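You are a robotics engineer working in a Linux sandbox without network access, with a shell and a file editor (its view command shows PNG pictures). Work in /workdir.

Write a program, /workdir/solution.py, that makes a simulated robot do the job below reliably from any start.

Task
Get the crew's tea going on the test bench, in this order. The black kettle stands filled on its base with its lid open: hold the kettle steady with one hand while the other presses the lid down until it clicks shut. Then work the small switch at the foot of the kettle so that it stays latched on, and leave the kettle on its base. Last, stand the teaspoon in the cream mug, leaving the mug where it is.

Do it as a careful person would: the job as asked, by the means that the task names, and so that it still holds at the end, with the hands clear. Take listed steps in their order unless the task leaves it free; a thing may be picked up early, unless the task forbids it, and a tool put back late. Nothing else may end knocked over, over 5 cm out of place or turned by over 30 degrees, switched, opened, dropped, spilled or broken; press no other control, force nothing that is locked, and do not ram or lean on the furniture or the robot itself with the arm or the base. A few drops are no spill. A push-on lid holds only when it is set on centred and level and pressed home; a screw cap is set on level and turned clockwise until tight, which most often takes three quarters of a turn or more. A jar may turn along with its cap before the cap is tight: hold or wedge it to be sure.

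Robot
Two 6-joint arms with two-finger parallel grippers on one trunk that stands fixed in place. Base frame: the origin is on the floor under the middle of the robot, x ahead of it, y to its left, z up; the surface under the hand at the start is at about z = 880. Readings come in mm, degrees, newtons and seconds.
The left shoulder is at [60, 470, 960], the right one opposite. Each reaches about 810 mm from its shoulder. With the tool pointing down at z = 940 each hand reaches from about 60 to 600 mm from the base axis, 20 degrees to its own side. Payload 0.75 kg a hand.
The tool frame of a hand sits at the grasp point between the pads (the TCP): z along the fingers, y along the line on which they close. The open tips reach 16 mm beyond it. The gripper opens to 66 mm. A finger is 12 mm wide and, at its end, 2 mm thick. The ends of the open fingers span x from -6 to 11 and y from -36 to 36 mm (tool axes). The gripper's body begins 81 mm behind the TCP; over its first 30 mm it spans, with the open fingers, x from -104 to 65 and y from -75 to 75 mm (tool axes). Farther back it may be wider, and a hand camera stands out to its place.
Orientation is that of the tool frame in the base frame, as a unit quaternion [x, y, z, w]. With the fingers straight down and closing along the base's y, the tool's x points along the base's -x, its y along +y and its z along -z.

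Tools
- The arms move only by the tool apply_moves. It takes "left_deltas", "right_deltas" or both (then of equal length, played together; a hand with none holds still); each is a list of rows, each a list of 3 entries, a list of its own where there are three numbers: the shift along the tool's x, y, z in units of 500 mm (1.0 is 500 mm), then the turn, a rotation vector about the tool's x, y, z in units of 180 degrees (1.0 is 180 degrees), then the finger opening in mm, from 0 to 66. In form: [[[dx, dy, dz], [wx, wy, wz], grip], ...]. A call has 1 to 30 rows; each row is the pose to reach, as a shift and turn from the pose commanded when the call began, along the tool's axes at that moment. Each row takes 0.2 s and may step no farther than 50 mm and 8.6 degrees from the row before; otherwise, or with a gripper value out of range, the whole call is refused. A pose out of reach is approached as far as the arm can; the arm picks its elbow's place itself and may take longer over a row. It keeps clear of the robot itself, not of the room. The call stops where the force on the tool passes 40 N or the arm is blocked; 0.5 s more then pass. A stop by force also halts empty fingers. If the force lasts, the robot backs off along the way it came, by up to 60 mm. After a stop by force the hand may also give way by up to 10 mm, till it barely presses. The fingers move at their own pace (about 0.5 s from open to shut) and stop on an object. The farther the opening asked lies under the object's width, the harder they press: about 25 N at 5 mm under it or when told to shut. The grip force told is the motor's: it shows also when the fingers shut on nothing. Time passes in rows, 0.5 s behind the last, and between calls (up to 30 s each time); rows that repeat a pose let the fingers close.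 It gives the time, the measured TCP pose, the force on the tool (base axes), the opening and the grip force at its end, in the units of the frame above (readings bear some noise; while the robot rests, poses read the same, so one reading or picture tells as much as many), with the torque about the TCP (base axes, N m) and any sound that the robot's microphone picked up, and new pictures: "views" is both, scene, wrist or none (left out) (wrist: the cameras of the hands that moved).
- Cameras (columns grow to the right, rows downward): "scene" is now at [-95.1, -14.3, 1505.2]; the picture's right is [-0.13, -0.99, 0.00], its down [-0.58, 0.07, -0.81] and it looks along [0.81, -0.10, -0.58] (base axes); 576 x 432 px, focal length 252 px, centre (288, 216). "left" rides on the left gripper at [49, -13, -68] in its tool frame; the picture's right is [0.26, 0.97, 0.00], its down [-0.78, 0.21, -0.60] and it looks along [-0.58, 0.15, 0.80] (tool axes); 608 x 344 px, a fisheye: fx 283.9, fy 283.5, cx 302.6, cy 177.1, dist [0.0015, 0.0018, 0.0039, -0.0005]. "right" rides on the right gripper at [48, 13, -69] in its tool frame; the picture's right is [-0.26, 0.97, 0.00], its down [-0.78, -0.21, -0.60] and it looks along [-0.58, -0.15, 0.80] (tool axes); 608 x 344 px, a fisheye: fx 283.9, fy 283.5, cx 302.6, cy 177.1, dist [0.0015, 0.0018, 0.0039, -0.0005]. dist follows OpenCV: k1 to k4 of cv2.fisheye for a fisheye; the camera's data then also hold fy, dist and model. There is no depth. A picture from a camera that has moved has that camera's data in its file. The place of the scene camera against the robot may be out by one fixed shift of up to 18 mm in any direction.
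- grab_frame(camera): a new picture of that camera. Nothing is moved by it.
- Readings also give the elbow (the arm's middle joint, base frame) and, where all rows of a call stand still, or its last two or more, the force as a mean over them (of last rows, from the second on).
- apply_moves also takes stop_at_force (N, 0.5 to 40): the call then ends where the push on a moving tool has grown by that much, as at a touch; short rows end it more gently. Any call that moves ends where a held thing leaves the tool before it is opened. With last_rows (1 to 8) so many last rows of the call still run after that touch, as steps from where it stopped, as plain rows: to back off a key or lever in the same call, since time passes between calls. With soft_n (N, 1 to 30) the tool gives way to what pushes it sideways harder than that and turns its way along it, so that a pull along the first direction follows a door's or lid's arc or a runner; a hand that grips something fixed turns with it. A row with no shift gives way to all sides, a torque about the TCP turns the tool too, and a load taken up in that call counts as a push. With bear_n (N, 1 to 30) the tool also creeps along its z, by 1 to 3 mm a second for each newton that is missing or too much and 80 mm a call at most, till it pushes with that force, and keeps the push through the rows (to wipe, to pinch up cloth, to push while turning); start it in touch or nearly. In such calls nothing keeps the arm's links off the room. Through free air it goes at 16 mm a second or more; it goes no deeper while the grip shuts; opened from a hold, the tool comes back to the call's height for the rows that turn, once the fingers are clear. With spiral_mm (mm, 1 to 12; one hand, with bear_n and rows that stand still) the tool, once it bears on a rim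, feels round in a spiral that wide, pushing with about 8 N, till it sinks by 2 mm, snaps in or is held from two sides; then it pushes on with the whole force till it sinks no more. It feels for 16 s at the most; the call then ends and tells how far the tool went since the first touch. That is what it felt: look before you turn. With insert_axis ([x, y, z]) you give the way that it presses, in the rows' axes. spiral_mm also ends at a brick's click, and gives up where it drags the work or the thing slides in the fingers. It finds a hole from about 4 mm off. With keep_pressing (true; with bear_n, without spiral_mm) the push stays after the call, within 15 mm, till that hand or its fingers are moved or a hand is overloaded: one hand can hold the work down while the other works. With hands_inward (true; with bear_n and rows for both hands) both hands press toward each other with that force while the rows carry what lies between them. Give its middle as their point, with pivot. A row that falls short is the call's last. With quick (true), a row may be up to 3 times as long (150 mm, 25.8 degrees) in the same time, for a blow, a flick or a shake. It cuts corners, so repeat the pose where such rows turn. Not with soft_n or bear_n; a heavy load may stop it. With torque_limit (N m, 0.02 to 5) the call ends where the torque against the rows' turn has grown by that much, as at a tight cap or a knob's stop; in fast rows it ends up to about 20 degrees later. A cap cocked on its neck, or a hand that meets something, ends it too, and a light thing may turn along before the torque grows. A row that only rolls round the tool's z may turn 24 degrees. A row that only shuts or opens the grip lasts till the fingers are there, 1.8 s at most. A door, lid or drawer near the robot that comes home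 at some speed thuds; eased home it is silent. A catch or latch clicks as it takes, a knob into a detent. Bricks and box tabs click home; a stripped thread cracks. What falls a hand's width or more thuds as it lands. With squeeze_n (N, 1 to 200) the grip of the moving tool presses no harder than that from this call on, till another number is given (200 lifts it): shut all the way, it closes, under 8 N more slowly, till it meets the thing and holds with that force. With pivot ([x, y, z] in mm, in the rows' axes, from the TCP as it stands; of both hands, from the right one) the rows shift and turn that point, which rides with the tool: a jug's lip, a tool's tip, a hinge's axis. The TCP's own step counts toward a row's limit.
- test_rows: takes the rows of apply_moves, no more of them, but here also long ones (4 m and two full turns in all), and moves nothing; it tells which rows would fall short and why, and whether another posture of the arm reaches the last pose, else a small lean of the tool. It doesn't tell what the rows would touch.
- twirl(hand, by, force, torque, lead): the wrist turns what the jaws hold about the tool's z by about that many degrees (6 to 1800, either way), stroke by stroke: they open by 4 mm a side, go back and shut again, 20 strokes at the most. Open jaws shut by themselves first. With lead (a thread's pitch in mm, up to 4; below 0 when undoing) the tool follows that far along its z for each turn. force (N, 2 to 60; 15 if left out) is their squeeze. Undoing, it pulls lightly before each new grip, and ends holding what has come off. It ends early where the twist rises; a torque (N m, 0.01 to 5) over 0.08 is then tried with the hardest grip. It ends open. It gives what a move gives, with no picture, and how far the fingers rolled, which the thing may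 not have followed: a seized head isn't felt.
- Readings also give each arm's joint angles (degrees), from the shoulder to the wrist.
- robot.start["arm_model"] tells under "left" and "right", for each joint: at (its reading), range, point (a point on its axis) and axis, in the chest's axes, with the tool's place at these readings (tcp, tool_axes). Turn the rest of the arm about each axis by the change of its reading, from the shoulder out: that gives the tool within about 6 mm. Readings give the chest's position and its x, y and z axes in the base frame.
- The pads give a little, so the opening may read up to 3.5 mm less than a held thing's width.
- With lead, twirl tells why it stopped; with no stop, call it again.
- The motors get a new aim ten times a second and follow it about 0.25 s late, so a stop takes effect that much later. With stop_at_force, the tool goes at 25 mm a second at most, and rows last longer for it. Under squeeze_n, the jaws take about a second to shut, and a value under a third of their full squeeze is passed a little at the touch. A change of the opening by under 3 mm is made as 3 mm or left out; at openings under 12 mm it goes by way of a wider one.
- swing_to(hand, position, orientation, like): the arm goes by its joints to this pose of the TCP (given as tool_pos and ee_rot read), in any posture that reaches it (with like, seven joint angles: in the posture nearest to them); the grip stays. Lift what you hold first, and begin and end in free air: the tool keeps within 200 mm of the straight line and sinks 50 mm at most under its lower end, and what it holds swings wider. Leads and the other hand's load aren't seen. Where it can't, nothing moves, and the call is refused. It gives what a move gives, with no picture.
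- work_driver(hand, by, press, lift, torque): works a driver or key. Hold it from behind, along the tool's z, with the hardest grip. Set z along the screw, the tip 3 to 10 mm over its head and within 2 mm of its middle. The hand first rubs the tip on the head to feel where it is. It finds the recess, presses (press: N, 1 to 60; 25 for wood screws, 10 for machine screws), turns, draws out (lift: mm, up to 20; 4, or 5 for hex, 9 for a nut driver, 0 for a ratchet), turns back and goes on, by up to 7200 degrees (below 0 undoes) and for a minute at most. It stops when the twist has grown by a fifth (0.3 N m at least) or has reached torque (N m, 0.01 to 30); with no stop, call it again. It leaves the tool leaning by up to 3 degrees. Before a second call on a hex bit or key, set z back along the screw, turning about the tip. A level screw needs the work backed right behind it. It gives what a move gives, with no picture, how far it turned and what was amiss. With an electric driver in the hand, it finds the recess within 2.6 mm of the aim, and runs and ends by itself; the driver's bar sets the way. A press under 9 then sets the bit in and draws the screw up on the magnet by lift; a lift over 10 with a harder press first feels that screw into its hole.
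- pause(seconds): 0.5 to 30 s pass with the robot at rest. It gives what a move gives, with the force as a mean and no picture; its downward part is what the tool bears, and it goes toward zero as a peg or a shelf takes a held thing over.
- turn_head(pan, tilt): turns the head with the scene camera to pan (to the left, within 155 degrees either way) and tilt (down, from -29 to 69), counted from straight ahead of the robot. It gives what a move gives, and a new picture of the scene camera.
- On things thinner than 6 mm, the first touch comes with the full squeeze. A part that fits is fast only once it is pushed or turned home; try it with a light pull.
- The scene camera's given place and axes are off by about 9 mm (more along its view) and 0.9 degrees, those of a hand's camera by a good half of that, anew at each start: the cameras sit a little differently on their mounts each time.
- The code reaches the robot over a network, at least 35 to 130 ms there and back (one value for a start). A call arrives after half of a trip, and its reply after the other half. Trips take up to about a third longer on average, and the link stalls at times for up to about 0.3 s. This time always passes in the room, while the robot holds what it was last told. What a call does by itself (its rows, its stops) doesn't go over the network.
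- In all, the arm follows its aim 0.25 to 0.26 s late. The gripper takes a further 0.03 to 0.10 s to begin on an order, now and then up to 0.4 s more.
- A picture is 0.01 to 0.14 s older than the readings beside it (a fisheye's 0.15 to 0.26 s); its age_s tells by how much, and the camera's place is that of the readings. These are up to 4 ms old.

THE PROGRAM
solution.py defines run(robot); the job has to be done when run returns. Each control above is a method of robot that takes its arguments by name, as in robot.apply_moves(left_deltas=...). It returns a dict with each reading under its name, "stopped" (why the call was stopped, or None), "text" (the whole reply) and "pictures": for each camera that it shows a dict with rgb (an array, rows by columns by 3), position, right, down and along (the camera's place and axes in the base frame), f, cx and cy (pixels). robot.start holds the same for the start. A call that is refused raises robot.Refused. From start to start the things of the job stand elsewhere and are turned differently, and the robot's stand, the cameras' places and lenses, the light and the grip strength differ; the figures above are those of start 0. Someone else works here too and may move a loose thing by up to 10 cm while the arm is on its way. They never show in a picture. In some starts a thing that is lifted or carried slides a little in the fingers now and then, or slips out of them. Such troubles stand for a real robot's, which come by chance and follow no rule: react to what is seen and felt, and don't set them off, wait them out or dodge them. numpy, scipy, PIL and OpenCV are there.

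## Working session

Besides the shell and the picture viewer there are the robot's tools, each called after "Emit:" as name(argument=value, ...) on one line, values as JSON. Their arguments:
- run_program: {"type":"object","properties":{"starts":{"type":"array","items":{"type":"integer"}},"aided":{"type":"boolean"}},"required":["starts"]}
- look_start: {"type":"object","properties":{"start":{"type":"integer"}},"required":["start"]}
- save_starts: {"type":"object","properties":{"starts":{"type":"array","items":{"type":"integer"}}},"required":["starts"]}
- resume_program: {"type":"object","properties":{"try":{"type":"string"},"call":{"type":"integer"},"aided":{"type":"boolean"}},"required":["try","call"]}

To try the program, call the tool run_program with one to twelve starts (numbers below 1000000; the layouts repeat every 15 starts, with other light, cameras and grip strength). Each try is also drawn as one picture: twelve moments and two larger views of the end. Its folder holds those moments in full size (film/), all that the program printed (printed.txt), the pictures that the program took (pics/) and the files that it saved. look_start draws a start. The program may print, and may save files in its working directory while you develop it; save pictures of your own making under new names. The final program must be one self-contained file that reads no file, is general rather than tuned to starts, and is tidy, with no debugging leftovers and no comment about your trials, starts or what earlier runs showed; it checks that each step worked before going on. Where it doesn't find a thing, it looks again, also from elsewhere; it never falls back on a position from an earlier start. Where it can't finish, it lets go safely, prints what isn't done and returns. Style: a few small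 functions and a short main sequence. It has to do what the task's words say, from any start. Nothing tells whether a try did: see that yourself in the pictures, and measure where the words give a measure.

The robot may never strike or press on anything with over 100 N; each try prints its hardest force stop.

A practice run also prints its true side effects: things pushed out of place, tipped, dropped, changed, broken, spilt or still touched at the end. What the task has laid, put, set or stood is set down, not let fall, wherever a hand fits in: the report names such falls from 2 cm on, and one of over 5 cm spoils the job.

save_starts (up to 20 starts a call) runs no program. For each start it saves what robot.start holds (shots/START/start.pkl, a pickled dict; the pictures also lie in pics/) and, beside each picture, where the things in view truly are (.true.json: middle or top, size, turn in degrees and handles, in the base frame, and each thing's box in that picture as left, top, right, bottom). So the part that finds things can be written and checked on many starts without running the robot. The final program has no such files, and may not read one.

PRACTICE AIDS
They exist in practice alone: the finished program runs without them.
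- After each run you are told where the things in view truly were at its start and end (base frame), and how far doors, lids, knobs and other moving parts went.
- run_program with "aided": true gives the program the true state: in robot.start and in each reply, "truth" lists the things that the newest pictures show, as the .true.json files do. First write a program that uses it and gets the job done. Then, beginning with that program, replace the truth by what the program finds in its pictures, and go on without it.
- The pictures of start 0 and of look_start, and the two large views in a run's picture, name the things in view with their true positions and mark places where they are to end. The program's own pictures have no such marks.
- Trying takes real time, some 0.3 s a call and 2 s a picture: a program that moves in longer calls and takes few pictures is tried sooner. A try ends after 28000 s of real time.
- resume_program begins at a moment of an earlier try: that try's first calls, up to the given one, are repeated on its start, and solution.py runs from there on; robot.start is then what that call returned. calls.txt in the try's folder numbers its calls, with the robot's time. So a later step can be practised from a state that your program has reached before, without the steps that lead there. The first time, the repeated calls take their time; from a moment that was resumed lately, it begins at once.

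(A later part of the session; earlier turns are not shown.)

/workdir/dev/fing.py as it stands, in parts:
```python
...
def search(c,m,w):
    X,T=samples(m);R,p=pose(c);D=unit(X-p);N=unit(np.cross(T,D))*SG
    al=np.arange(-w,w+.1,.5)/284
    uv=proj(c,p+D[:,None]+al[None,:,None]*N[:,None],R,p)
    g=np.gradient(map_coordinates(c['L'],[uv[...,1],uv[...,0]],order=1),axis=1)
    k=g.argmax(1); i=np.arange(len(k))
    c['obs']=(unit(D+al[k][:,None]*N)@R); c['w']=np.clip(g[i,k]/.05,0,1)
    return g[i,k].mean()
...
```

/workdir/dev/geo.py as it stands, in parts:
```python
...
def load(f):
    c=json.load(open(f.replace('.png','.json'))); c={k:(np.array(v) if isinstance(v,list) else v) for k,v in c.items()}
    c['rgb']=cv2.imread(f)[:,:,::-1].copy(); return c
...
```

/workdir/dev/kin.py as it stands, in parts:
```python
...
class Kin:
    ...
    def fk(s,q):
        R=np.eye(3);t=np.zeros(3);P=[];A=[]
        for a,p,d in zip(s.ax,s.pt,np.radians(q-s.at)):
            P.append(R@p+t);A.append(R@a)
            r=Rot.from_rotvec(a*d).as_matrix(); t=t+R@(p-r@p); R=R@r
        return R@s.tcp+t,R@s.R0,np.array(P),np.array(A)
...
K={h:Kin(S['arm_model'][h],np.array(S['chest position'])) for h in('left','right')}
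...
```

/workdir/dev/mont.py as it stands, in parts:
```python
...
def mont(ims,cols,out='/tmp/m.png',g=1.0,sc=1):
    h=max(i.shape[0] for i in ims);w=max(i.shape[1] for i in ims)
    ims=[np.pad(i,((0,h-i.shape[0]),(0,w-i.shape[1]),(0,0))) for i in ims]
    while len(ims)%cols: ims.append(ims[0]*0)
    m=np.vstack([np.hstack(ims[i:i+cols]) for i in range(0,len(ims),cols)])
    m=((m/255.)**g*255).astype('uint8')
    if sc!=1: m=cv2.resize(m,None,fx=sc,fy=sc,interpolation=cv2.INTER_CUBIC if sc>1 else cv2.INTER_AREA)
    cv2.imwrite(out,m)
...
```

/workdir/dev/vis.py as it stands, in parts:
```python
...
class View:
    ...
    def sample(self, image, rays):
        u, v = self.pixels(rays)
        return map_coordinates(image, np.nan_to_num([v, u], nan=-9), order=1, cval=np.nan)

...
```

View /tmp/m.png

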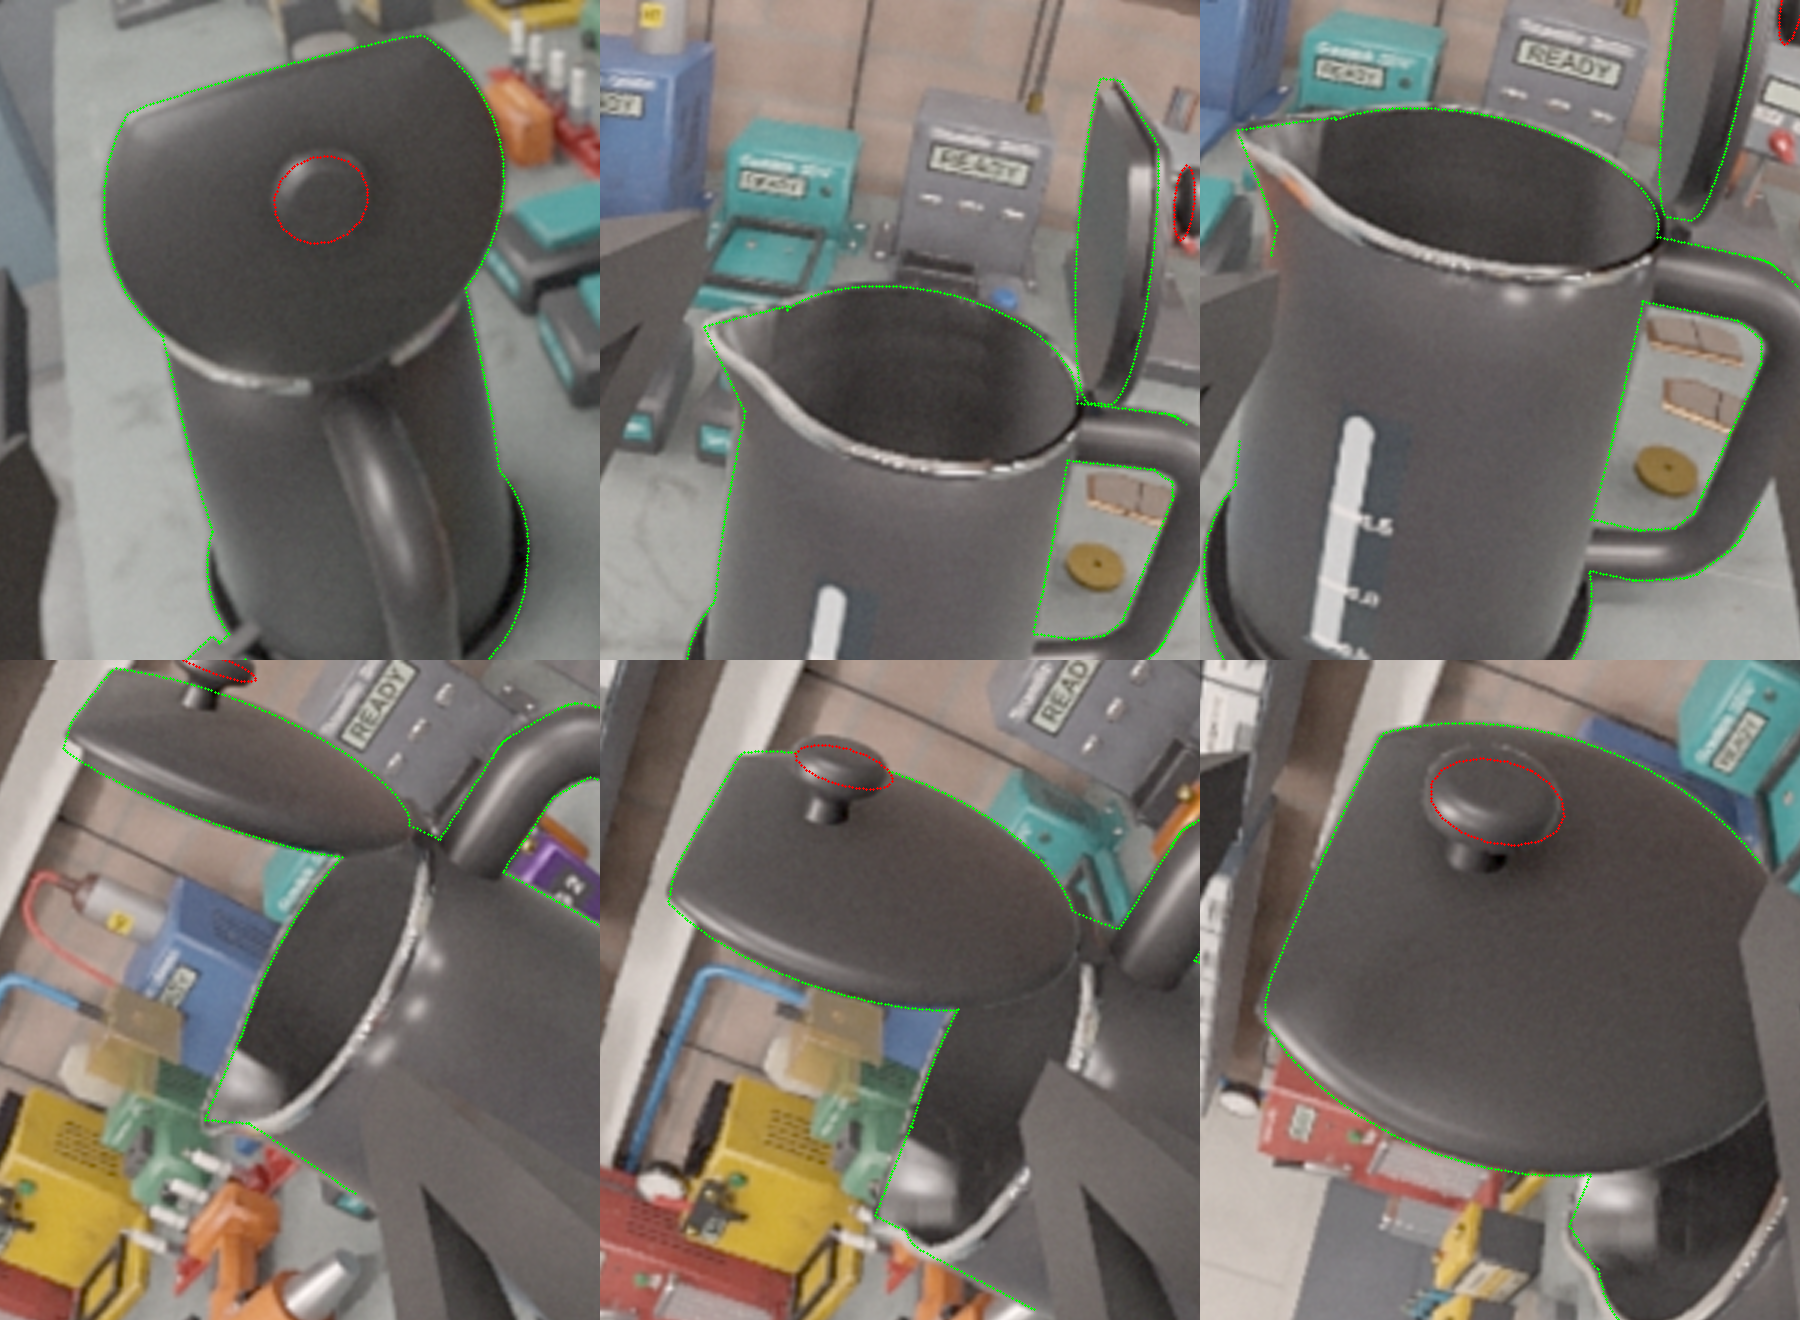

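```bash
cd /workdir/dev; cat > t3.py <<'E'
from kin import *
import re
np.set_printoptions(precision=2,suppress=True,linewidth=200)
for run,side in(('003','left'),('008','left'),('003','right'),('002','right')):
    prev=K[side].at; print(run,side)
    for l in open(f'../runs/{run}_start0/printed.txt'):
        if f' {side} p=' not in l: continue
        g=lambda k:np.array(re.search(' '+k+r'=\[([^\]]*)\]',l).group(1).split(),float)
        q=g('q')[J]; p0,R0,P,A=K[side].fk(q)
        Jm=np.vstack([np.cross(A,p0-P).T,A.T])
        dq=-np.degrees(np.linalg.solve(Jm,np.r_[g('p-cmd'),np.radians(g('rot'))]))
        print('  lead',dq,'moved',(q-prev).round(0),'fkerr',(p0-g('p')).round(0)); prev=q
E
python3 t3.py
```

```text
003 left
  lead [-0.16  0.06 -0.87 -0.06 -0.64  0.07] moved [ 84.  12.   2. -67. -36.  77.] fkerr [ 0. -0. -0.]
  lead [-0.25  0.05 -1.15  0.38 -0.34 -0.07] moved [ -1.  19. -15.  -1.  -3.   3.] fkerr [-0. -0.  0.]
  lead [-0.32 -0.12 -0.82  0.67 -0.4  -0.39] moved [-10.   4.  -6.   3.  -9.  -6.] fkerr [1. 0. 1.]
  lead [-0.53 -2.37  0.57  0.13 -0.63  0.12] moved [-1. -4.  9. -1. -3.  3.] fkerr [ 1.  0. -0.]
  lead [-0.48 -2.31  0.61  0.56 -0.3  -0.05] moved [-3. -4.  1. 11.  1. -9.] fkerr [-0. -0.  1.]
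  lead [-0.54 -2.03  0.28  0.57 -0.27  0.13] moved [-3. -2.  1. 10.  2. -8.] fkerr [ 0. -0. -0.]
  lead [-0.09  0.18 -0.71 -0.14 -0.34  0.44] moved [  5.   3.  -4. -13.  -1.  10.] fkerr [ 0. -0.  0.]
  lead [-0.42 -2.3   0.75  0.36 -0.3  -0.31] moved [-5. -3.  3. 13.  1. -9.] fkerr [-0. -0.  1.]
  lead [-0.46 -1.73 -0.19  0.5  -0.23 -0.13] moved [-3. -0. -1.  9.  4. -7.] fkerr [-0. -0.  0.]
  lead [-0.42 -0.79 -0.48  0.65 -0.19 -0.1 ] moved [-2.  0. -1.  6.  3. -4.] fkerr [-0. -0.  0.]
  lead [-0.36 -1.25  0.35  0.17 -0.7   0.37] moved [-0.  0.  1.  0. -1.  0.] fkerr [-0. -1. -0.]
  lead [-0.46 -1.22  0.63  0.33 -0.52  0.4 ] moved [-0. -0.  2. -0. -2.  1.] fkerr [ 0. -0.  0.]
  lead [-0.52 -0.77  0.76  0.58 -0.25  0.16] moved [ 0. -1.  1. -0. -1.  1.] fkerr [-0.  0.  1.]
  lead [-0.57 -0.35  1.01  0.74 -0.2   0.06] moved [ 0. -0.  1. -0. -1.  1.] fkerr [0. 0. 0.]
  lead [-0.38  0.19 -0.81  0.59 -0.08 -0.13] moved [ -0.   2. -14.   3.  12.  -7.] fkerr [ 0.  0. -0.]
008 left
  lead [ 0.13  0.17 -0.1  -0.21 -0.32  0.12] moved [  91.   11.   10.  100. -189.   60.] fkerr [-0. -1. -0.]
  lead [-0.   -0.18 -0.81 -0.52 -0.07  0.1 ] moved [  1.  11.  -4.  -4. -10.  37.] fkerr [ 0. -0. -0.]
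  lead [-0.18  0.11  0.32 -0.16  0.25  0.37] moved [-1.  5.  1.  9.  4.  7.] fkerr [ 0. -0.  0.]
  lead [ 0.12 -0.24 -0.57 -0.65 -0.13 -0.31] moved [  0.  14. -19. -12. -14. -85.] fkerr [ 0. -0.  0.]
  lead [-0.18 -0.07 -1.35 -0.43  0.16 -0.69] moved [ -7.  12. -20.  -2.   2. -10.] fkerr [-0. -0.  0.]
  lead [-0.07 -0.45 -0.36 -0.59  0.19  0.22] moved [-5.  4. -7. -0.  5. -4.] fkerr [-0. -0. -0.]
  lead [ 0.03 -0.3  -0.65 -0.42  0.09  0.19] moved [-3.  2. -4.  0.  3. -2.] fkerr [-0. -0. -0.]
  lead [ 0.14 -2.87  0.44 -0.72  0.2   0.68] moved [  8. -10.  19.  -0.   7.  89.] fkerr [ 1. -0.  1.]
003 right
  lead [-0.16 -0.91  0.19  0.28 -0.33  0.1 ] moved [ 16.  -5.   2.  11. -23.  78.] fkerr [-0. -0.  1.]
  lead [ 0.14  0.49 -0.51  1.22 -0.28  0.14] moved [ 13.  24.  -4.  29. -23.  42.] fkerr [-0. -0.  0.]
  lead [ 0.3   0.34 -0.65  0.61 -0.51  0.16] moved [  7.   9.  -1.   1. -10.   0.] fkerr [-0. -0.  0.]
  lead [ 0.04  0.33 -0.49  1.13 -0.54 -0.48] moved [ 5.  9. -4.  0. -7.  0.] fkerr [-0. -0.  0.]
  lead [ 0.07  0.36 -0.64  0.91 -0.03 -0.48] moved [ 0.  0. -0.  0. -0.  0.] fkerr [0. 0. 0.]
  lead [ 0.03  0.09 -0.3   1.09 -0.03 -0.44] moved [ 0.  0. -0. -0.  0.  0.] fkerr [-0. -0.  1.]
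  lead [-0.25 -1.73  0.34  0.52  0.14 -0.27] moved [ -8. -13.   5.  -0.  12.  -0.] fkerr [ 0. -0.  0.]
002 right
  lead [ 0.19  0.37 -0.39  0.77 -0.23 -0.35] moved [ 18.  11.  13.  58. -46. -80.] fkerr [-0.  0.  0.]
  lead [ 0.1   0.58 -0.78  0.61 -0.26 -0.31] moved [ 10.   8.  -1.   2. -12.  -1.] fkerr [-0. -1.  0.]
  lead [ 0.25  0.3  -0.79  0.53 -0.4  -0.08] moved [ 6.  8. -4.  2. -7. -1.] fkerr [-0.  0.  0.]
```

```bash
cd /workdir; ls; ls dev runs; cat dev/lib0.py; cat dev/kinlib.py
```

```text
dev
pics
runs
shots
solution.py
start0
summ.py
dev:
dv.py
e1.py
e2.py
e3.py
e4.py
fing.pkl
fing.py
geo.py
kfit.pkl
kin.py
kinlib.py
kmodel.py
kviews.pkl
lib0.py
mont.py
o1.py
o2.py
r1.py
t1.py
t2.py
t3.py
tmp.py
vis.py

runs:
002_start0
003_start0
004_start0
007_start0
008_start0
import numpy as np, cv2, pickle
from scipy.spatial.transform import Rotation as Rot
np.set_printoptions(precision=1,suppress=True,linewidth=200)
def rz(a): return Rot.from_euler('z',a,degrees=True).as_matrix()
def aim(yaw,pitch,roll=0):
    return rz(yaw)@Rot.from_euler('y',pitch-90,degrees=True).as_matrix()@np.diag([-1.,1,-1])@rz(roll)
LOG=[]
class Arm:
    def __init__(s,robot,side):
        s.robot,s.side=robot,side; s.read(robot.start); s.cp,s.cR=s.p.copy(),s.R.copy(); s.grip=s.width if s.width<60 else 66
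    def read(s,r):
        s.last=r
        s.p=np.array(r[s.side+'_tool_pos']); s.R=Rot.from_quat(r[s.side+'_ee_rot']).as_matrix()
        s.f=np.array(r[s.side+'_contact_force']); s.width=r[s.side+'_grip_width']; s.q=np.array(r[s.side+'_joint angles'])
        LOG.append(r)
    def show(s,tag):
        r=s.last
        print(f"{tag} t={r['clock']} {s.side} p={s.p} p-cmd={s.p-s.cp} rot={np.degrees(Rot.from_matrix(s.R@s.cR.T).as_rotvec())} f={s.f} w={s.width} q={s.q} stop={r['stopped']}",
              {k:v for k,v in r.items() if 'sound' in k or 'hear' in k})
    def go(s,poses,grip=None,step=30,turn=6,tag='',**kw):
        if grip is not None: s.grip=grip
        dense=[];p0,R0=s.cp,s.cR
        for p,R in poses:
            p=np.array(p,float); w=Rot.from_matrix(R0.T@R).as_rotvec()
            n=max(1,int(np.ceil(max(np.linalg.norm(p-p0)/step,np.degrees(np.linalg.norm(w))/turn))))
            dense+=[(p0+(p-p0)*k/n,R0@Rot.from_rotvec(w*k/n).as_matrix()) for k in range(1,n+1)]
            p0,R0=p,R
        views=kw.pop('views',None)
        while dense:
            ch,dense=dense[:25],dense[25:]
            rows=[[(s.cR.T@(p-s.cp)/500).tolist(),(Rot.from_matrix(s.cR.T@R).as_rotvec()/np.pi).tolist(),s.grip] for p,R in ch]
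            k=dict(kw); 
            if views and not dense: k['views']=views
            r=s.robot.apply_moves(**{s.side+'_deltas':rows},**k); s.read(r); s.cp,s.cR=ch[-1]
            if r['stopped']:
                s.show(tag); print(r['text']); s.cp,s.cR=s.p.copy(),s.R.copy(); return r
        s.show(tag)
        return r
def truth(r,name):
    for t in r.get('truth',[]):
        if t['name']==name: return t
def dump():
    pickle.dump(LOG,open('log.pkl','wb'))
def swing(a,p,R,seed,tag=''):
    K=Kin(a.robot.start['arm_model'][a.side],np.array(a.robot.start['chest position']))
    q,e=K.ik(np.array(p,float),R,seed); print('ik',q,e)
    r=a.robot.swing_to(hand=a.side,position=[float(x) for x in p],orientation=Rot.from_matrix(R).as_quat().tolist(),like=np.insert(q,2,0).tolist())
    a.read(r); a.cp,a.cR=np.array(p,float),R; a.show(tag); return r
J=[0,1,3,4,5,6]
class Kin:
    def __init__(s,m,chest):
        s.at=np.array(m['at'])[J]; s.rng=np.array(m['range'])[J]
        s.pt=np.array(m['point'])[J]+chest; s.ax=np.array(m['axis'])[J]; s.ax/=np.linalg.norm(s.ax,axis=1)[:,None]
        s.tcp=np.array(m['tcp'])+chest; s.R0=Rot.from_matrix(np.array(m['tool_axes']).T).as_matrix()
    def fk(s,q):
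        R=np.eye(3);t=np.zeros(3);P=[];A=[]
        for a,p,d in zip(s.ax,s.pt,np.radians(q-s.at)):
            P.append(R@p+t);A.append(R@a)
            r=Rot.from_rotvec(a*d).as_matrix(); t=t+R@(p-r@p); R=R@r
        return R@s.tcp+t,R@s.R0,np.array(P),np.array(A)
    def ik(s,p,R,q,n=60):
        q=np.array(q,float)
        for i in range(n):
            p0,R0,P,A=s.fk(q)
            e=np.r_[p-p0,200*Rot.from_matrix(R@R0.T).as_rotvec()]
            if np.linalg.norm(e)<.3: break
            Jm=np.vstack([np.cross(A,p0-P).T,200*A.T])
            d=np.degrees(np.linalg.solve(Jm.T@Jm+100*np.eye(6),Jm.T@e))
            q=np.clip(q+d*min(1,20/abs(d).max()),s.rng[:,0],s.rng[:,1])
        return q,np.linalg.norm(e)
```

```bash
cd /workdir; cat dev/vis.py; cat dev/dv.py; cat dev/kmodel.py; cat dev/mont.py; nproc; free -g
```

```text
import cv2
import numpy as np
from scipy.ndimage import map_coordinates, maximum_filter
from scipy.optimize import least_squares
from scipy.spatial.transform import Rotation as Rot
UP = np.array([0.0, 0.0, 1.0])

def unit(v):
    return v / (np.linalg.norm(v, axis=-1, keepdims=True) + 1e-12)

def turn(axis, degrees):
    return Rot.from_euler(axis, degrees, degrees=True).as_matrix()

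def ring(radius, z, x=0.0, y=0.0, n=48):
    a = np.linspace(0, 2 * np.pi, n, endpoint=False)
    return np.c_[x + radius * np.cos(a), y + radius * np.sin(a), np.full(n, z)]

BALL = np.vstack([ring(np.cos(a), np.sin(a), n=16) for a in np.radians(range(-80, 81, 20))])

def box(xs, ys, zs):
    return np.array([[x, y, z] for x in xs for y in ys for z in zs], float)

def outline(eye, parts, hiders=(), step=0.015, margin=0.02):
    cones = []
    for part in [*parts, *hiders]:
        rays = part - eye
        axis = unit(unit(rays).mean(0))
        a = unit(np.cross(axis, [0.31, 0.53, 0.79]))
        flat = rays @ np.c_[a, np.cross(axis, a)] / np.maximum(rays @ axis, 1)[:, None]
        corners = rays[cv2.convexHull(flat.astype(np.float32), returnPoints=False).ravel()]
        normals = unit(np.cross(corners, np.roll(corners, -1, 0)))
        cones.append((corners, -normals * np.sign(normals @ axis)[:, None]))
    found = []
    for i, (corners, normals) in enumerate(cones[:len(parts)]):
        ends = np.roll(corners, -1, 0)
        run = np.r_[0, np.cumsum(np.linalg.norm(unit(ends) - unit(corners), axis=1))]
        at = np.interp(np.arange(step / 2, run[-1], step), run, np.arange(len(run)))
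        k = at.astype(int)
        rays = corners[k] + (at - k)[:, None] * (ends - corners)[k]
        free = np.ones(len(k), bool)
        for j, (_, walls) in enumerate(cones):
            if j != i:
                free &= (unit(rays) @ walls.T).max(1) > (margin if j >= len(parts) else -0.001)
        found.append((eye + rays[free], normals[k][free], np.full(free.sum(), i)))
    return [np.concatenate(column) for column in zip(*found)]

class View:
    def __init__(self, picture):
        self.lens = picture
        self.eye = np.array(picture["position"], float)
        self.axes = Rot.from_matrix(np.c_[picture["right"], picture["down"], picture["along"]]).as_matrix()
        self.rgb = picture["rgb"].astype(np.float32)
        self.f = picture["f"]
        self.pivot = self.eye
        self.hiders = []
        self.light = cv2.GaussianBlur(np.log(self.rgb.max(2) + 12), (0, 0), 0.8)

    def pixels(self, rays):
        x, y, z = np.moveaxis(rays @ self.axes, -1, 0)
        lens = self.lens
        if "dist" in lens:
            r = np.hypot(x, y) + 1e-9
            t = np.arctan2(r, z)
            scale = np.where(t < 1.03, t * np.polyval([*lens["dist"][::-1], 1], t * t) / r, np.nan)
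        else:
            scale = 1 / np.where(z > 0, z, np.nan)
        return lens["cx"] + self.f * x * scale, lens["cy"] + lens.get("fy", self.f) * y * scale

    def sample(self, image, rays):
        u, v = self.pixels(rays)
        return map_coordinates(image, np.nan_to_num([v, u], nan=-9), order=1, cval=np.nan)

    def edges(self, image, rays, normals, reach):
        shifts = np.arange(-reach - 1, reach + 1.1, 0.5) / self.f
        line = self.sample(image, unit(rays)[:, None] + shifts[:, None] * normals[:, None])
        rise = line[:, 4:] - line[:, :-4]
        seen = np.isfinite(rise[:, rise.shape[1] // 2])
        rise = np.nan_to_num(rise)
        shifts = shifts[2:-2]
        best = (rise * (1 - 0.5 * (shifts / shifts[-1]) ** 2)).argmax(1)
        return shifts[best], rise[np.arange(len(best)), best], seen

def placed(state, points, pivot):
    return Rot.from_rotvec(np.radians(state[4:])).apply(points @ turn("z", state[3]).T + state[:3] - pivot) + pivot

def unplaced(state, points, pivot):
    return (Rot.from_rotvec(-np.radians(state[4:])).apply(points - pivot) + pivot - state[:3]) @ turn("z", state[3])

def refine(view, image, parts, state, prior, spread, reaches=(12, 8, 5, 3, 2), edge=0.12):
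    for reach in reaches:
        points, normals, _ = outline(view.eye, [placed(state, p, view.pivot) for p in parts], view.hiders)
        shifts, rise, seen = view.edges(image, points - view.eye, normals, reach)
        if seen.sum() < 20:
            return state, 0, 0
        own = unplaced(state, points, view.pivot)
        weight = np.clip(rise / edge, 0, 1) * seen
        soft = max(reach / 4, 0.7)
        def misfit(s):
            off = (np.sum(unit(placed(s, own, view.pivot) - view.eye) * normals, 1) - shifts) * view.f
            return np.r_[0.5 * weight * np.sign(off) * np.sqrt(np.log1p((off / soft) ** 2)), (s - prior) / spread]
        state = least_squares(misfit, state, x_scale=spread, diff_step=None, max_nfev=12).x
    good = (weight > 0.5) & (abs(shifts) * view.f <= 1.5)
    return state, good.sum() / seen.sum(), good.sum()

def fit(view, image, parts, prior, spread, search=60, edge=0.12, tries=4):
    prior, spread = np.array(prior, float), np.array(spread, float)
    points, normals, _ = outline(view.eye, [placed(prior, p, view.pivot) for p in parts], view.hiders, step=0.025)
    grid = np.arange(-search, search + 1, 3) / view.f
    across = unit(np.cross(unit(points - view.eye).mean(0), view.axes[:, 0]))
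    basis = np.array([across, unit(np.cross(unit(points - view.eye).mean(0), across))])
    spins = np.stack(np.meshgrid(grid, grid), -1) @ basis
    rays = unit(points - view.eye)
    rays = rays + np.cross(spins[:, :, None], rays)
    rise = view.sample(image, rays + normals * 4 / view.f) - view.sample(image, rays - normals * 4 / view.f)
    score = np.clip(np.nan_to_num(rise) / (3 * edge), -0.3, 1).sum(-1)
    peaks = np.argwhere(score == maximum_filter(score, 5))
    results = []
    for i, j in sorted(peaks.tolist(), key=lambda ij: -score[ij[0], ij[1]])[:tries]:
        moved = np.cross(spins[i, j], points.mean(0) - view.eye)
        results.append(refine(view, image, parts, prior + np.r_[moved, 0, 0, 0, 0], prior, spread, edge=edge))
    return max(results, key=lambda r: r[2] - np.sum(((r[0] - prior) / spread) ** 2))

TIP = np.array([[16.0, 48.0, -14.0], [8.4, 33.6, 16.5], [-1.2, 33.1, 15.8], [-14.9, 36.7, -24.0]])
def fingers(opening):
    shift = [0, opening / 2 - 33, 0]
    root = np.vstack([TIP[[0, 3]], box([-30, 22], [37, 68], [-45, -70]), [[20, 66, -28]]])
    return [(part + shift) * [1, side, 1] for part in (TIP, root) for side in (-1, 1)]
from vis import *
import pickle,json,glob,re
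from mont import mont
np.set_printoptions(precision=1,suppress=True,linewidth=200)
def loadpic(f):
    c=json.load(open(f.replace('.png','.json'))); c={k:(np.array(v) if isinstance(v,list) else v) for k,v in c.items()}
    c['rgb']=cv2.imread(f)[:,:,::-1].copy(); return c
def show(view,parts,state,sc=1,g=.65,col=(0,255,0),hid=False,im=None):
    if im is None: im=cv2.resize(((view.rgb[:,:,::-1]/255.)**g*255).astype('uint8'),None,fx=sc,fy=sc,interpolation=cv2.INTER_CUBIC)
    L=[(outline(view.eye,[placed(state,p,view.pivot) for p in parts],view.hiders,step=.012/sc)[0],col)]
    if hid: L.append((outline(view.eye,view.hiders,step=.012/sc)[0],(0,0,255)))
    for pts,c in L:
        u,v=view.pixels(pts-view.eye)
        for a,b in zip(u,v):
            if np.isfinite(a): cv2.circle(im,(int((a+.5)*sc),int((b+.5)*sc)),1 if sc>=1 else 0,c,-1)
    return im
MOUNT={'left':(np.array([48,-12.7,-68.9]),None),'right':(np.array([48,12.6,-68.9]),None)}
_d=pickle.load(open('/workdir/shots/0/start.pkl','rb'))
AX={h:Rot.from_quat(_d[h+'_ee_rot']).as_matrix().T@View(_d['pictures'][h]).axes for h in MOUNT}
def toolpose(v,h):
    R=v.axes@AX[h].T; return v.eye-R@MOUNT[h][0],R
def calib(pic,h):
    v=View(pic); p,R=toolpose(v,h); v.eye=(v.eye-p)@R; v.axes=R.T@v.axes; v.pivot=v.eye
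    F=fingers(66); v.hiders=F[2:]
    s,q,n=fit(v,v.light,F[:2],np.zeros(7),[4,4,4,.01,.3,.3,.3],search=30)
    Om=Rot.from_rotvec(np.radians(s[4:])).as_matrix()
    return v.eye-s[:3],Om.T@v.axes,q,n,s
def wview(pic,h,cal,w=66):
    v=View(pic); p,R=toolpose(v,h); v.eye=p+R@cal[0]; v.axes=R@cal[1]; v.pivot=p; v.R=R
    v.hiders=[f@R.T+p for f in fingers(w)]; return v
from vis import *
P0=dict(rb=89.5,hb=22,r0=77,rm=69,r1=61,z1=212,sp=78,hy=128,ht=194,hl=62,hc=24,hr=12.5,hx=12.5,htl=0,sw0=96,sw1=127,sww=14,swz0=36,swz1=43,stw=7,
 ls=61,lr=60,lc=100,lt0=-3,lt1=3,ld=10,ks=75,kt=22,kr=12,kh=5,hy2=128)
def lid_parts(P):
    disc=np.vstack([ring(P['lr'],P['lt0'],0,P['ls']),ring(P['lr'],P['lt1'],0,P['ls']),ring(P['lr']*.6,P['lt1']+.64*(P['ld']-P['lt1']),0,P['ls']),ring(5,P['ld'],0,P['ls'])])
    disc[:,1]=np.minimum(disc[:,1],P['lc'])
    return [disc,BALL*[P['kr'],P['kr'],P['kh']]+[0,P['ks'],P['kt']]]
def kettle(P,lid=81.7):
    parts=[np.vstack([ring(P['rb'],0),ring(P['rb'],P['hb'])]),
      np.vstack([ring(P['r0'],24),ring(P['rm'],118),ring(P['r1'],P['z1'])]),
      np.array([[0,P['sp'],212],[25,54,212],[-25,54,212],[0,60,170.]])]
    c=P['hc']
    line=[(-55,P['ht']+P['htl'])]+[(-P['hy']+c-c*np.sin(a),P['ht']-c+c*np.cos(a)) for a in np.radians([0,45,90])]+[(-P['hy2']+c-c*np.cos(a),P['hl']+c-c*np.sin(a)) for a in np.radians([0,45,90])]+[(-68,P['hl'])]
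    B=BALL*[P['hx'],P['hr'],P['hr']]
    parts+=[np.vstack([B+[0,*a],B+[0,*b]]) for a,b in zip(line,line[1:])]
    parts+=[box([P['sw0'],P['sw1']],[-P['sww'],P['sww']],[P['swz0'],P['swz1']])@turn('z',210).T,box([70,P['sw0']+2],[-P['stw'],P['stw']],[35,41])@turn('z',210).T]
    parts+=[p@turn('x',lid).T+[0,-62,215] for p in lid_parts(P)]
    return parts
import sys,cv2,numpy as np
def mont(ims,cols,out='/tmp/m.png',g=1.0,sc=1):
    h=max(i.shape[0] for i in ims);w=max(i.shape[1] for i in ims)
    ims=[np.pad(i,((0,h-i.shape[0]),(0,w-i.shape[1]),(0,0))) for i in ims]
    while len(ims)%cols: ims.append(ims[0]*0)
    m=np.vstack([np.hstack(ims[i:i+cols]) for i in range(0,len(ims),cols)])
    m=((m/255.)**g*255).astype('uint8')
    if sc!=1: m=cv2.resize(m,None,fx=sc,fy=sc,interpolation=cv2.INTER_CUBIC if sc>1 else cv2.INTER_AREA)
    cv2.imwrite(out,m)
if __name__=='__main__':
    mont([cv2.imread(f) for f in sys.argv[4:]],int(sys.argv[1]),g=float(sys.argv[2]),sc=float(sys.argv[3]))
2
               total        used        free      shared  buff/cache   available
Mem:               3           0           3           0           0           3
Swap:              0           0           0
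```

```bash
cd /workdir; cat dev/e4.py; cat dev/e2.py; python3 -c "
import pickle;print(pickle.load(open('dev/kfit.pkl','rb')))"; ls runs/008_start0 runs/008_start0/pics | head -60; cat shots/0/pics/*scene.true.json | head -c 3000
```

```text
def run(robot):
    L,R=Arm(robot,'left'),Arm(robot,'right')
    k=np.array(truth(robot.start,'kettle lid')['pivot'])+[0,62,0]; k[2]=0
    h=k+[0,-127,1045]
    W=dict(views='wrist')
    R.go([([330,-350,1200],aim(40,60,100))])
    R.go([(k+[-20,-200,1230],aim(80,15,180))],**W)
    R.go([(k+[-20,-230,1150],aim(80,15,180))],**W)
    R.go([(k+[-100,-170,1130],aim(50,25,180))],**W)
    R.go([(k+[-130,-110,1080],aim(40,35,170))],**W)
    R.go([(k+[-140,-90,1000],aim(35,50,160))],**W)
    R.go([(k+[-20,-230,1150],aim(80,25,180))],**W)
    R.go([(h-aim(80,40,180)[:,2]*60,aim(80,40,180))],**W)
    R.go([(k+[-60,-330,1200],aim(80,10,180))])
    swing(L,k+[-170,20,1220],aim(-10,10,-150),[85,0,90,115,-70,30],'swing')
    robot.grab_frame(camera='left')
    L.go([(k+[-170,0,1200],aim(0,5,-180))],**W)
    L.go([(k+[-170,-20,1120],aim(0,15,-180))],**W)
    L.go([(k+[-170,-60,1170],aim(10,0,-100))],**W)
    L.go([(k+[-110,-95,1172],aim(15,0,-98))],**W)
    L.go([(k+[-60,-100,1172],aim(15,0,-98))],**W); robot.grab_frame(camera='right')
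    L.go([(k+[-30,-100,1172],aim(15,0,-98))],views='both'); 
    L.go([(k+[-100,-120,1180],aim(0,0,-180))]); robot.grab_frame(camera='right')
    R.go([(k+[-160,-240,1200],aim(90,-20,180))],**W)
    dump()
def lidpt(k,th,s=78,t=10,u=-30):
    a=np.radians(th)
    return k+np.array([u,-62+s*np.cos(a)-t*np.sin(a),1095+s*np.sin(a)+t*np.cos(a)])
def st(r):
    print('   ',[(t['name'],t.get('now'),t['centre'],t.get('yaw'),t.get('tilt')) for t in r.get('truth',[]) if t['name'].startswith('kettle')])
def run(robot):
    L,R=Arm(robot,'left'),Arm(robot,'right')
    k=np.array(truth(robot.start,'kettle lid')['pivot'])+[0,62,0]; k[2]=0
    Rh=aim(80,40,180)
    h=k+[0,-127,1045]
    R.go([([330,-350,1200],aim(40,60,100))])
    r=R.go([(h-Rh[:,2]*150,Rh)],views='both',tag='pre')
    r=R.go([(h-Rh[:,2]*70,Rh)],views='both',tag='pre2')
    r=R.go([(h,Rh)],views='both',tag='at',step=10); st(r)
    r=R.go([(h,Rh)],views='both',tag='shut',grip=0); st(r); print(r['text'])
    R0=aim(-15,20)
    def tip(p,Rr): return (p-16*Rr[:,2],Rr)
    r=L.go([tip(k+[-130,0,1220],R0)],tag='l0',grip=0)
    r=L.go([tip(lidpt(k,82,t=45,u=-110),R0)],views='both',tag='l1')
    r=L.go([tip(lidpt(k,82,t=45),R0)],views='both',tag='l2',step=15); st(r)
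    for th,pi in((82,20),(60,28),(40,36)):
        r=L.go([tip(lidpt(k,th),aim(-15,pi))],views='scene',tag=f'th{th}',step=10); st(r)
    r=L.go([tip(lidpt(k,70,t=20),aim(-15,25))],views='scene',tag='back',step=10); st(r)
    for th,pi in((40,36),(25,44),(12,50),(6,50),(0,50),(-4,50),(-8,50)):
        r=L.go([tip(lidpt(k,th),aim(-15,pi))],views='scene' if th<20 else None,tag=f'th{th}',step=8); st(r)
        if 'click' in r['text']: print(r['text']); break
    r=L.go([tip(lidpt(k,0,t=70),aim(-15,50))],views='both',tag='up'); st(r)
    r=R.go([(h,Rh)],tag='open',grip=66)
    r=R.go([(h-Rh[:,2]*120,Rh)],views='both',tag='out',step=15); st(r)
    dump()
runs/008_start0:
calls.txt
film
film.png
log.pkl
pics
printed.txt
solution.py

runs/008_start0/pics:
000_left.json
000_left.png
000_right.json
000_right.png
000_scene.json
000_scene.png
002_right.json
002_right.png
004_right.json
004_right.png
005_right.json
005_right.png
006_right.json
006_right.png
007_right.json
007_right.png
008_right.json
008_right.png
010_right.json
010_right.png
014_left.json
014_left.png
015_left.json
015_left.png
016_left.json
016_left.png
017_left.json
017_left.png
019_left.json
019_left.png
020_left.json
020_left.png
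021_right.json
021_right.png
022_left.json
022_left.png
022_scene.json
022_scene.png
024_right.json
024_right.png
025_right.json
025_right.png
{"time_s": 0.0, "things": [{"name": "kettle", "centre": [420.0, 69.0, 994.0], "size": [219.0, 156.0, 196.0], "yaw": -90.0, "tilt": 0, "foot_top_z": [896.0, 1092.0], "handles": [[420.0, -25.0, 1009.0]], "box": [186, 217, 275, 304]}, {"name": "kettle lid", "centre": [421.0, 47.0, 1152.0], "handles": [[420.0, 26.0, 1172.0]], "moves": "turns", "axis": [1.0, 0.0, 0.0], "pivot": [420.0, 38.0, 1095.0], "now": 81.7, "shut_open": [0.0, 82.0], "box": [229, 185, 248, 232]}, {"name": "kettle switch", "centre": [323.0, 45.0, 918.0], "handles": [[319.0, 42.0, 922.0]], "moves": "turns", "axis": [0.5, -0.87, 0.0], "pivot": [357.0, 64.0, 918.0], "now": 0.0, "shut_open": [0.0, 14.0], "box": [240, 293, 254, 309]}, {"name": "teaspoon", "centre": [413.0, -152.0, 887.0], "size": [140.0, 29.0, 14.0], "yaw": -23.0, "tilt": 0, "foot_top_z": [880.0, 894.0], "handles": [[395.0, -145.0, 887.0]], "box": [307, 260, 320, 296]}, {"name": "mug", "centre": [367.0, -311.0, 927.0], "size": [116.0, 78.0, 95.0], "yaw": -53.0, "tilt": 0, "foot_top_z": [880.0, 975.0], "handles": [[399.0, -354.0, 935.0]], "box": [351, 256, 385, 298]}, {"name": "heat gun", "centre": [599.0, 414.0, 908.0], "size": [188.0, 190.0, 56.0], "yaw": -90.0, "tilt": 0, "foot_top_z": [879.0, 936.0], "handles": [[619.0, 468.0, 908.0]], "box": [101, 226, 164, 274]}, {"name": "lid", "centre": [660.0, -630.0, 1023.0], "size": [38.0, 38.0, 16.0], "yaw": -90.0, "tilt": 0, "foot_top_z": [1015.0, 1031.0], "box": [419, 185, 431, 194]}, {"name": "chain link", "centre": [614.0, -431.0, 890.0], "moves": "turns", "axis": [0.0, 0.0, 1.0], "pivot": [617.0, -416.0, 890.0], "now": 0.0, "shut_open": [-50.0, 50.0], "box":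 [367, 226, 375, 232]}, {"name": "chain link", "centre": [617.0, -415.0, 890.0], "moves": "turns", "axis": [0.0, 0.0, 1.0], "pivot": [620.0, -400.0, 890.0], "now": -0.0, "shut_open": [-50.0, 50.0]}, {"name": "chain offcut", "centre": [622.0, -392.0, 890.0], "size": [30.0, 15.0, 20.0], "yaw": -101.0, "tilt": 0, "foot_top_z": [880.0, 900.0], "handles": [[622.0, -392.0, 890.0]], "box": [359, 225, 367, 232]}, {"name": "piston", "centre": [560.0, 700.0, 902.0], "size": [66.0, 66.0, 44.0], "yaw": -90.0, "tilt": 0, "foot_top_z": [880.0, 924.0], "box": [25, 254, 57, 277]}, {"name": "chain link", "centre": [626.0, -369.0, 890.0], "moves": "turns", "axis": [0.0, 0.0, 1.0], "pivot": [623.0, -384.0, 890.0], "now": -0.0, "shut_open": [-50.0, 50.0]}, {"name": "brake fluid bottle", "centre": [660.0, -630.0, 954.0], "size": [56.0, 56.0, 148.0], "yaw": -90.0, "tilt": 0, "foot_top_z": [880.0, 1028.0], "box": [407, 191, 429, 223]}]}Traceback (most recent call last):
  File "<string>", line 2, in <module>
    import pickle;print(pickle.load(open('dev/kfit.pkl','rb')))
                        ~~~~~~~~~~~^^^^^^^^^^^^^^^^^^^^^^^^^^^
ModuleNotFoundError: No module named 'vis'
```

View /workdir/start0/pics/000_scene.png

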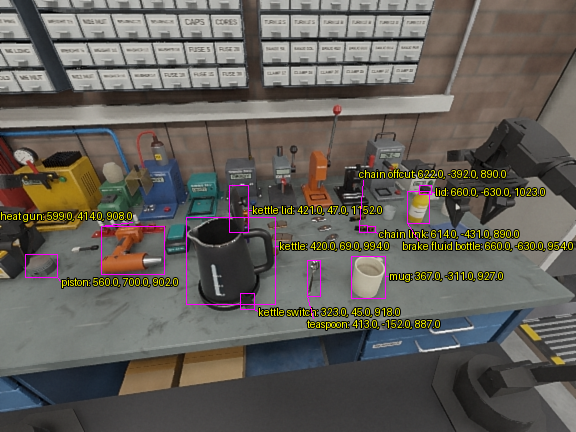

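```bash
cd /workdir/dev; cat > t4.py <<'E'
from dv import *
ims=[]
for n in range(0,30,2):
    d=pickle.load(open(f'../shots/{n}/start.pkl','rb'))
    T={t['name']:t for t in json.load(open(glob.glob(f'../shots/{n}/pics/*scene.true.json')[0]))['things']}
    c=np.array(T['teaspoon']['centre'])
    for cam in('scene','right'):
        v=View(d['pictures'][cam])
        g=np.stack(np.meshgrid(np.arange(110,-110,-1.),np.arange(110,-110,-1.),indexing='ij'),-1)
        P=np.dstack([g+c[:2],np.full(g.shape[:2],884.)])
        im=np.dstack([v.sample(v.rgb[...,k],P-v.eye) for k in(2,1,0)])
        ims.append(np.nan_to_num(im).astype('uint8'))
mont(ims,6,g=.8)
E
python3 t4.py
```

```text
(no output)
```

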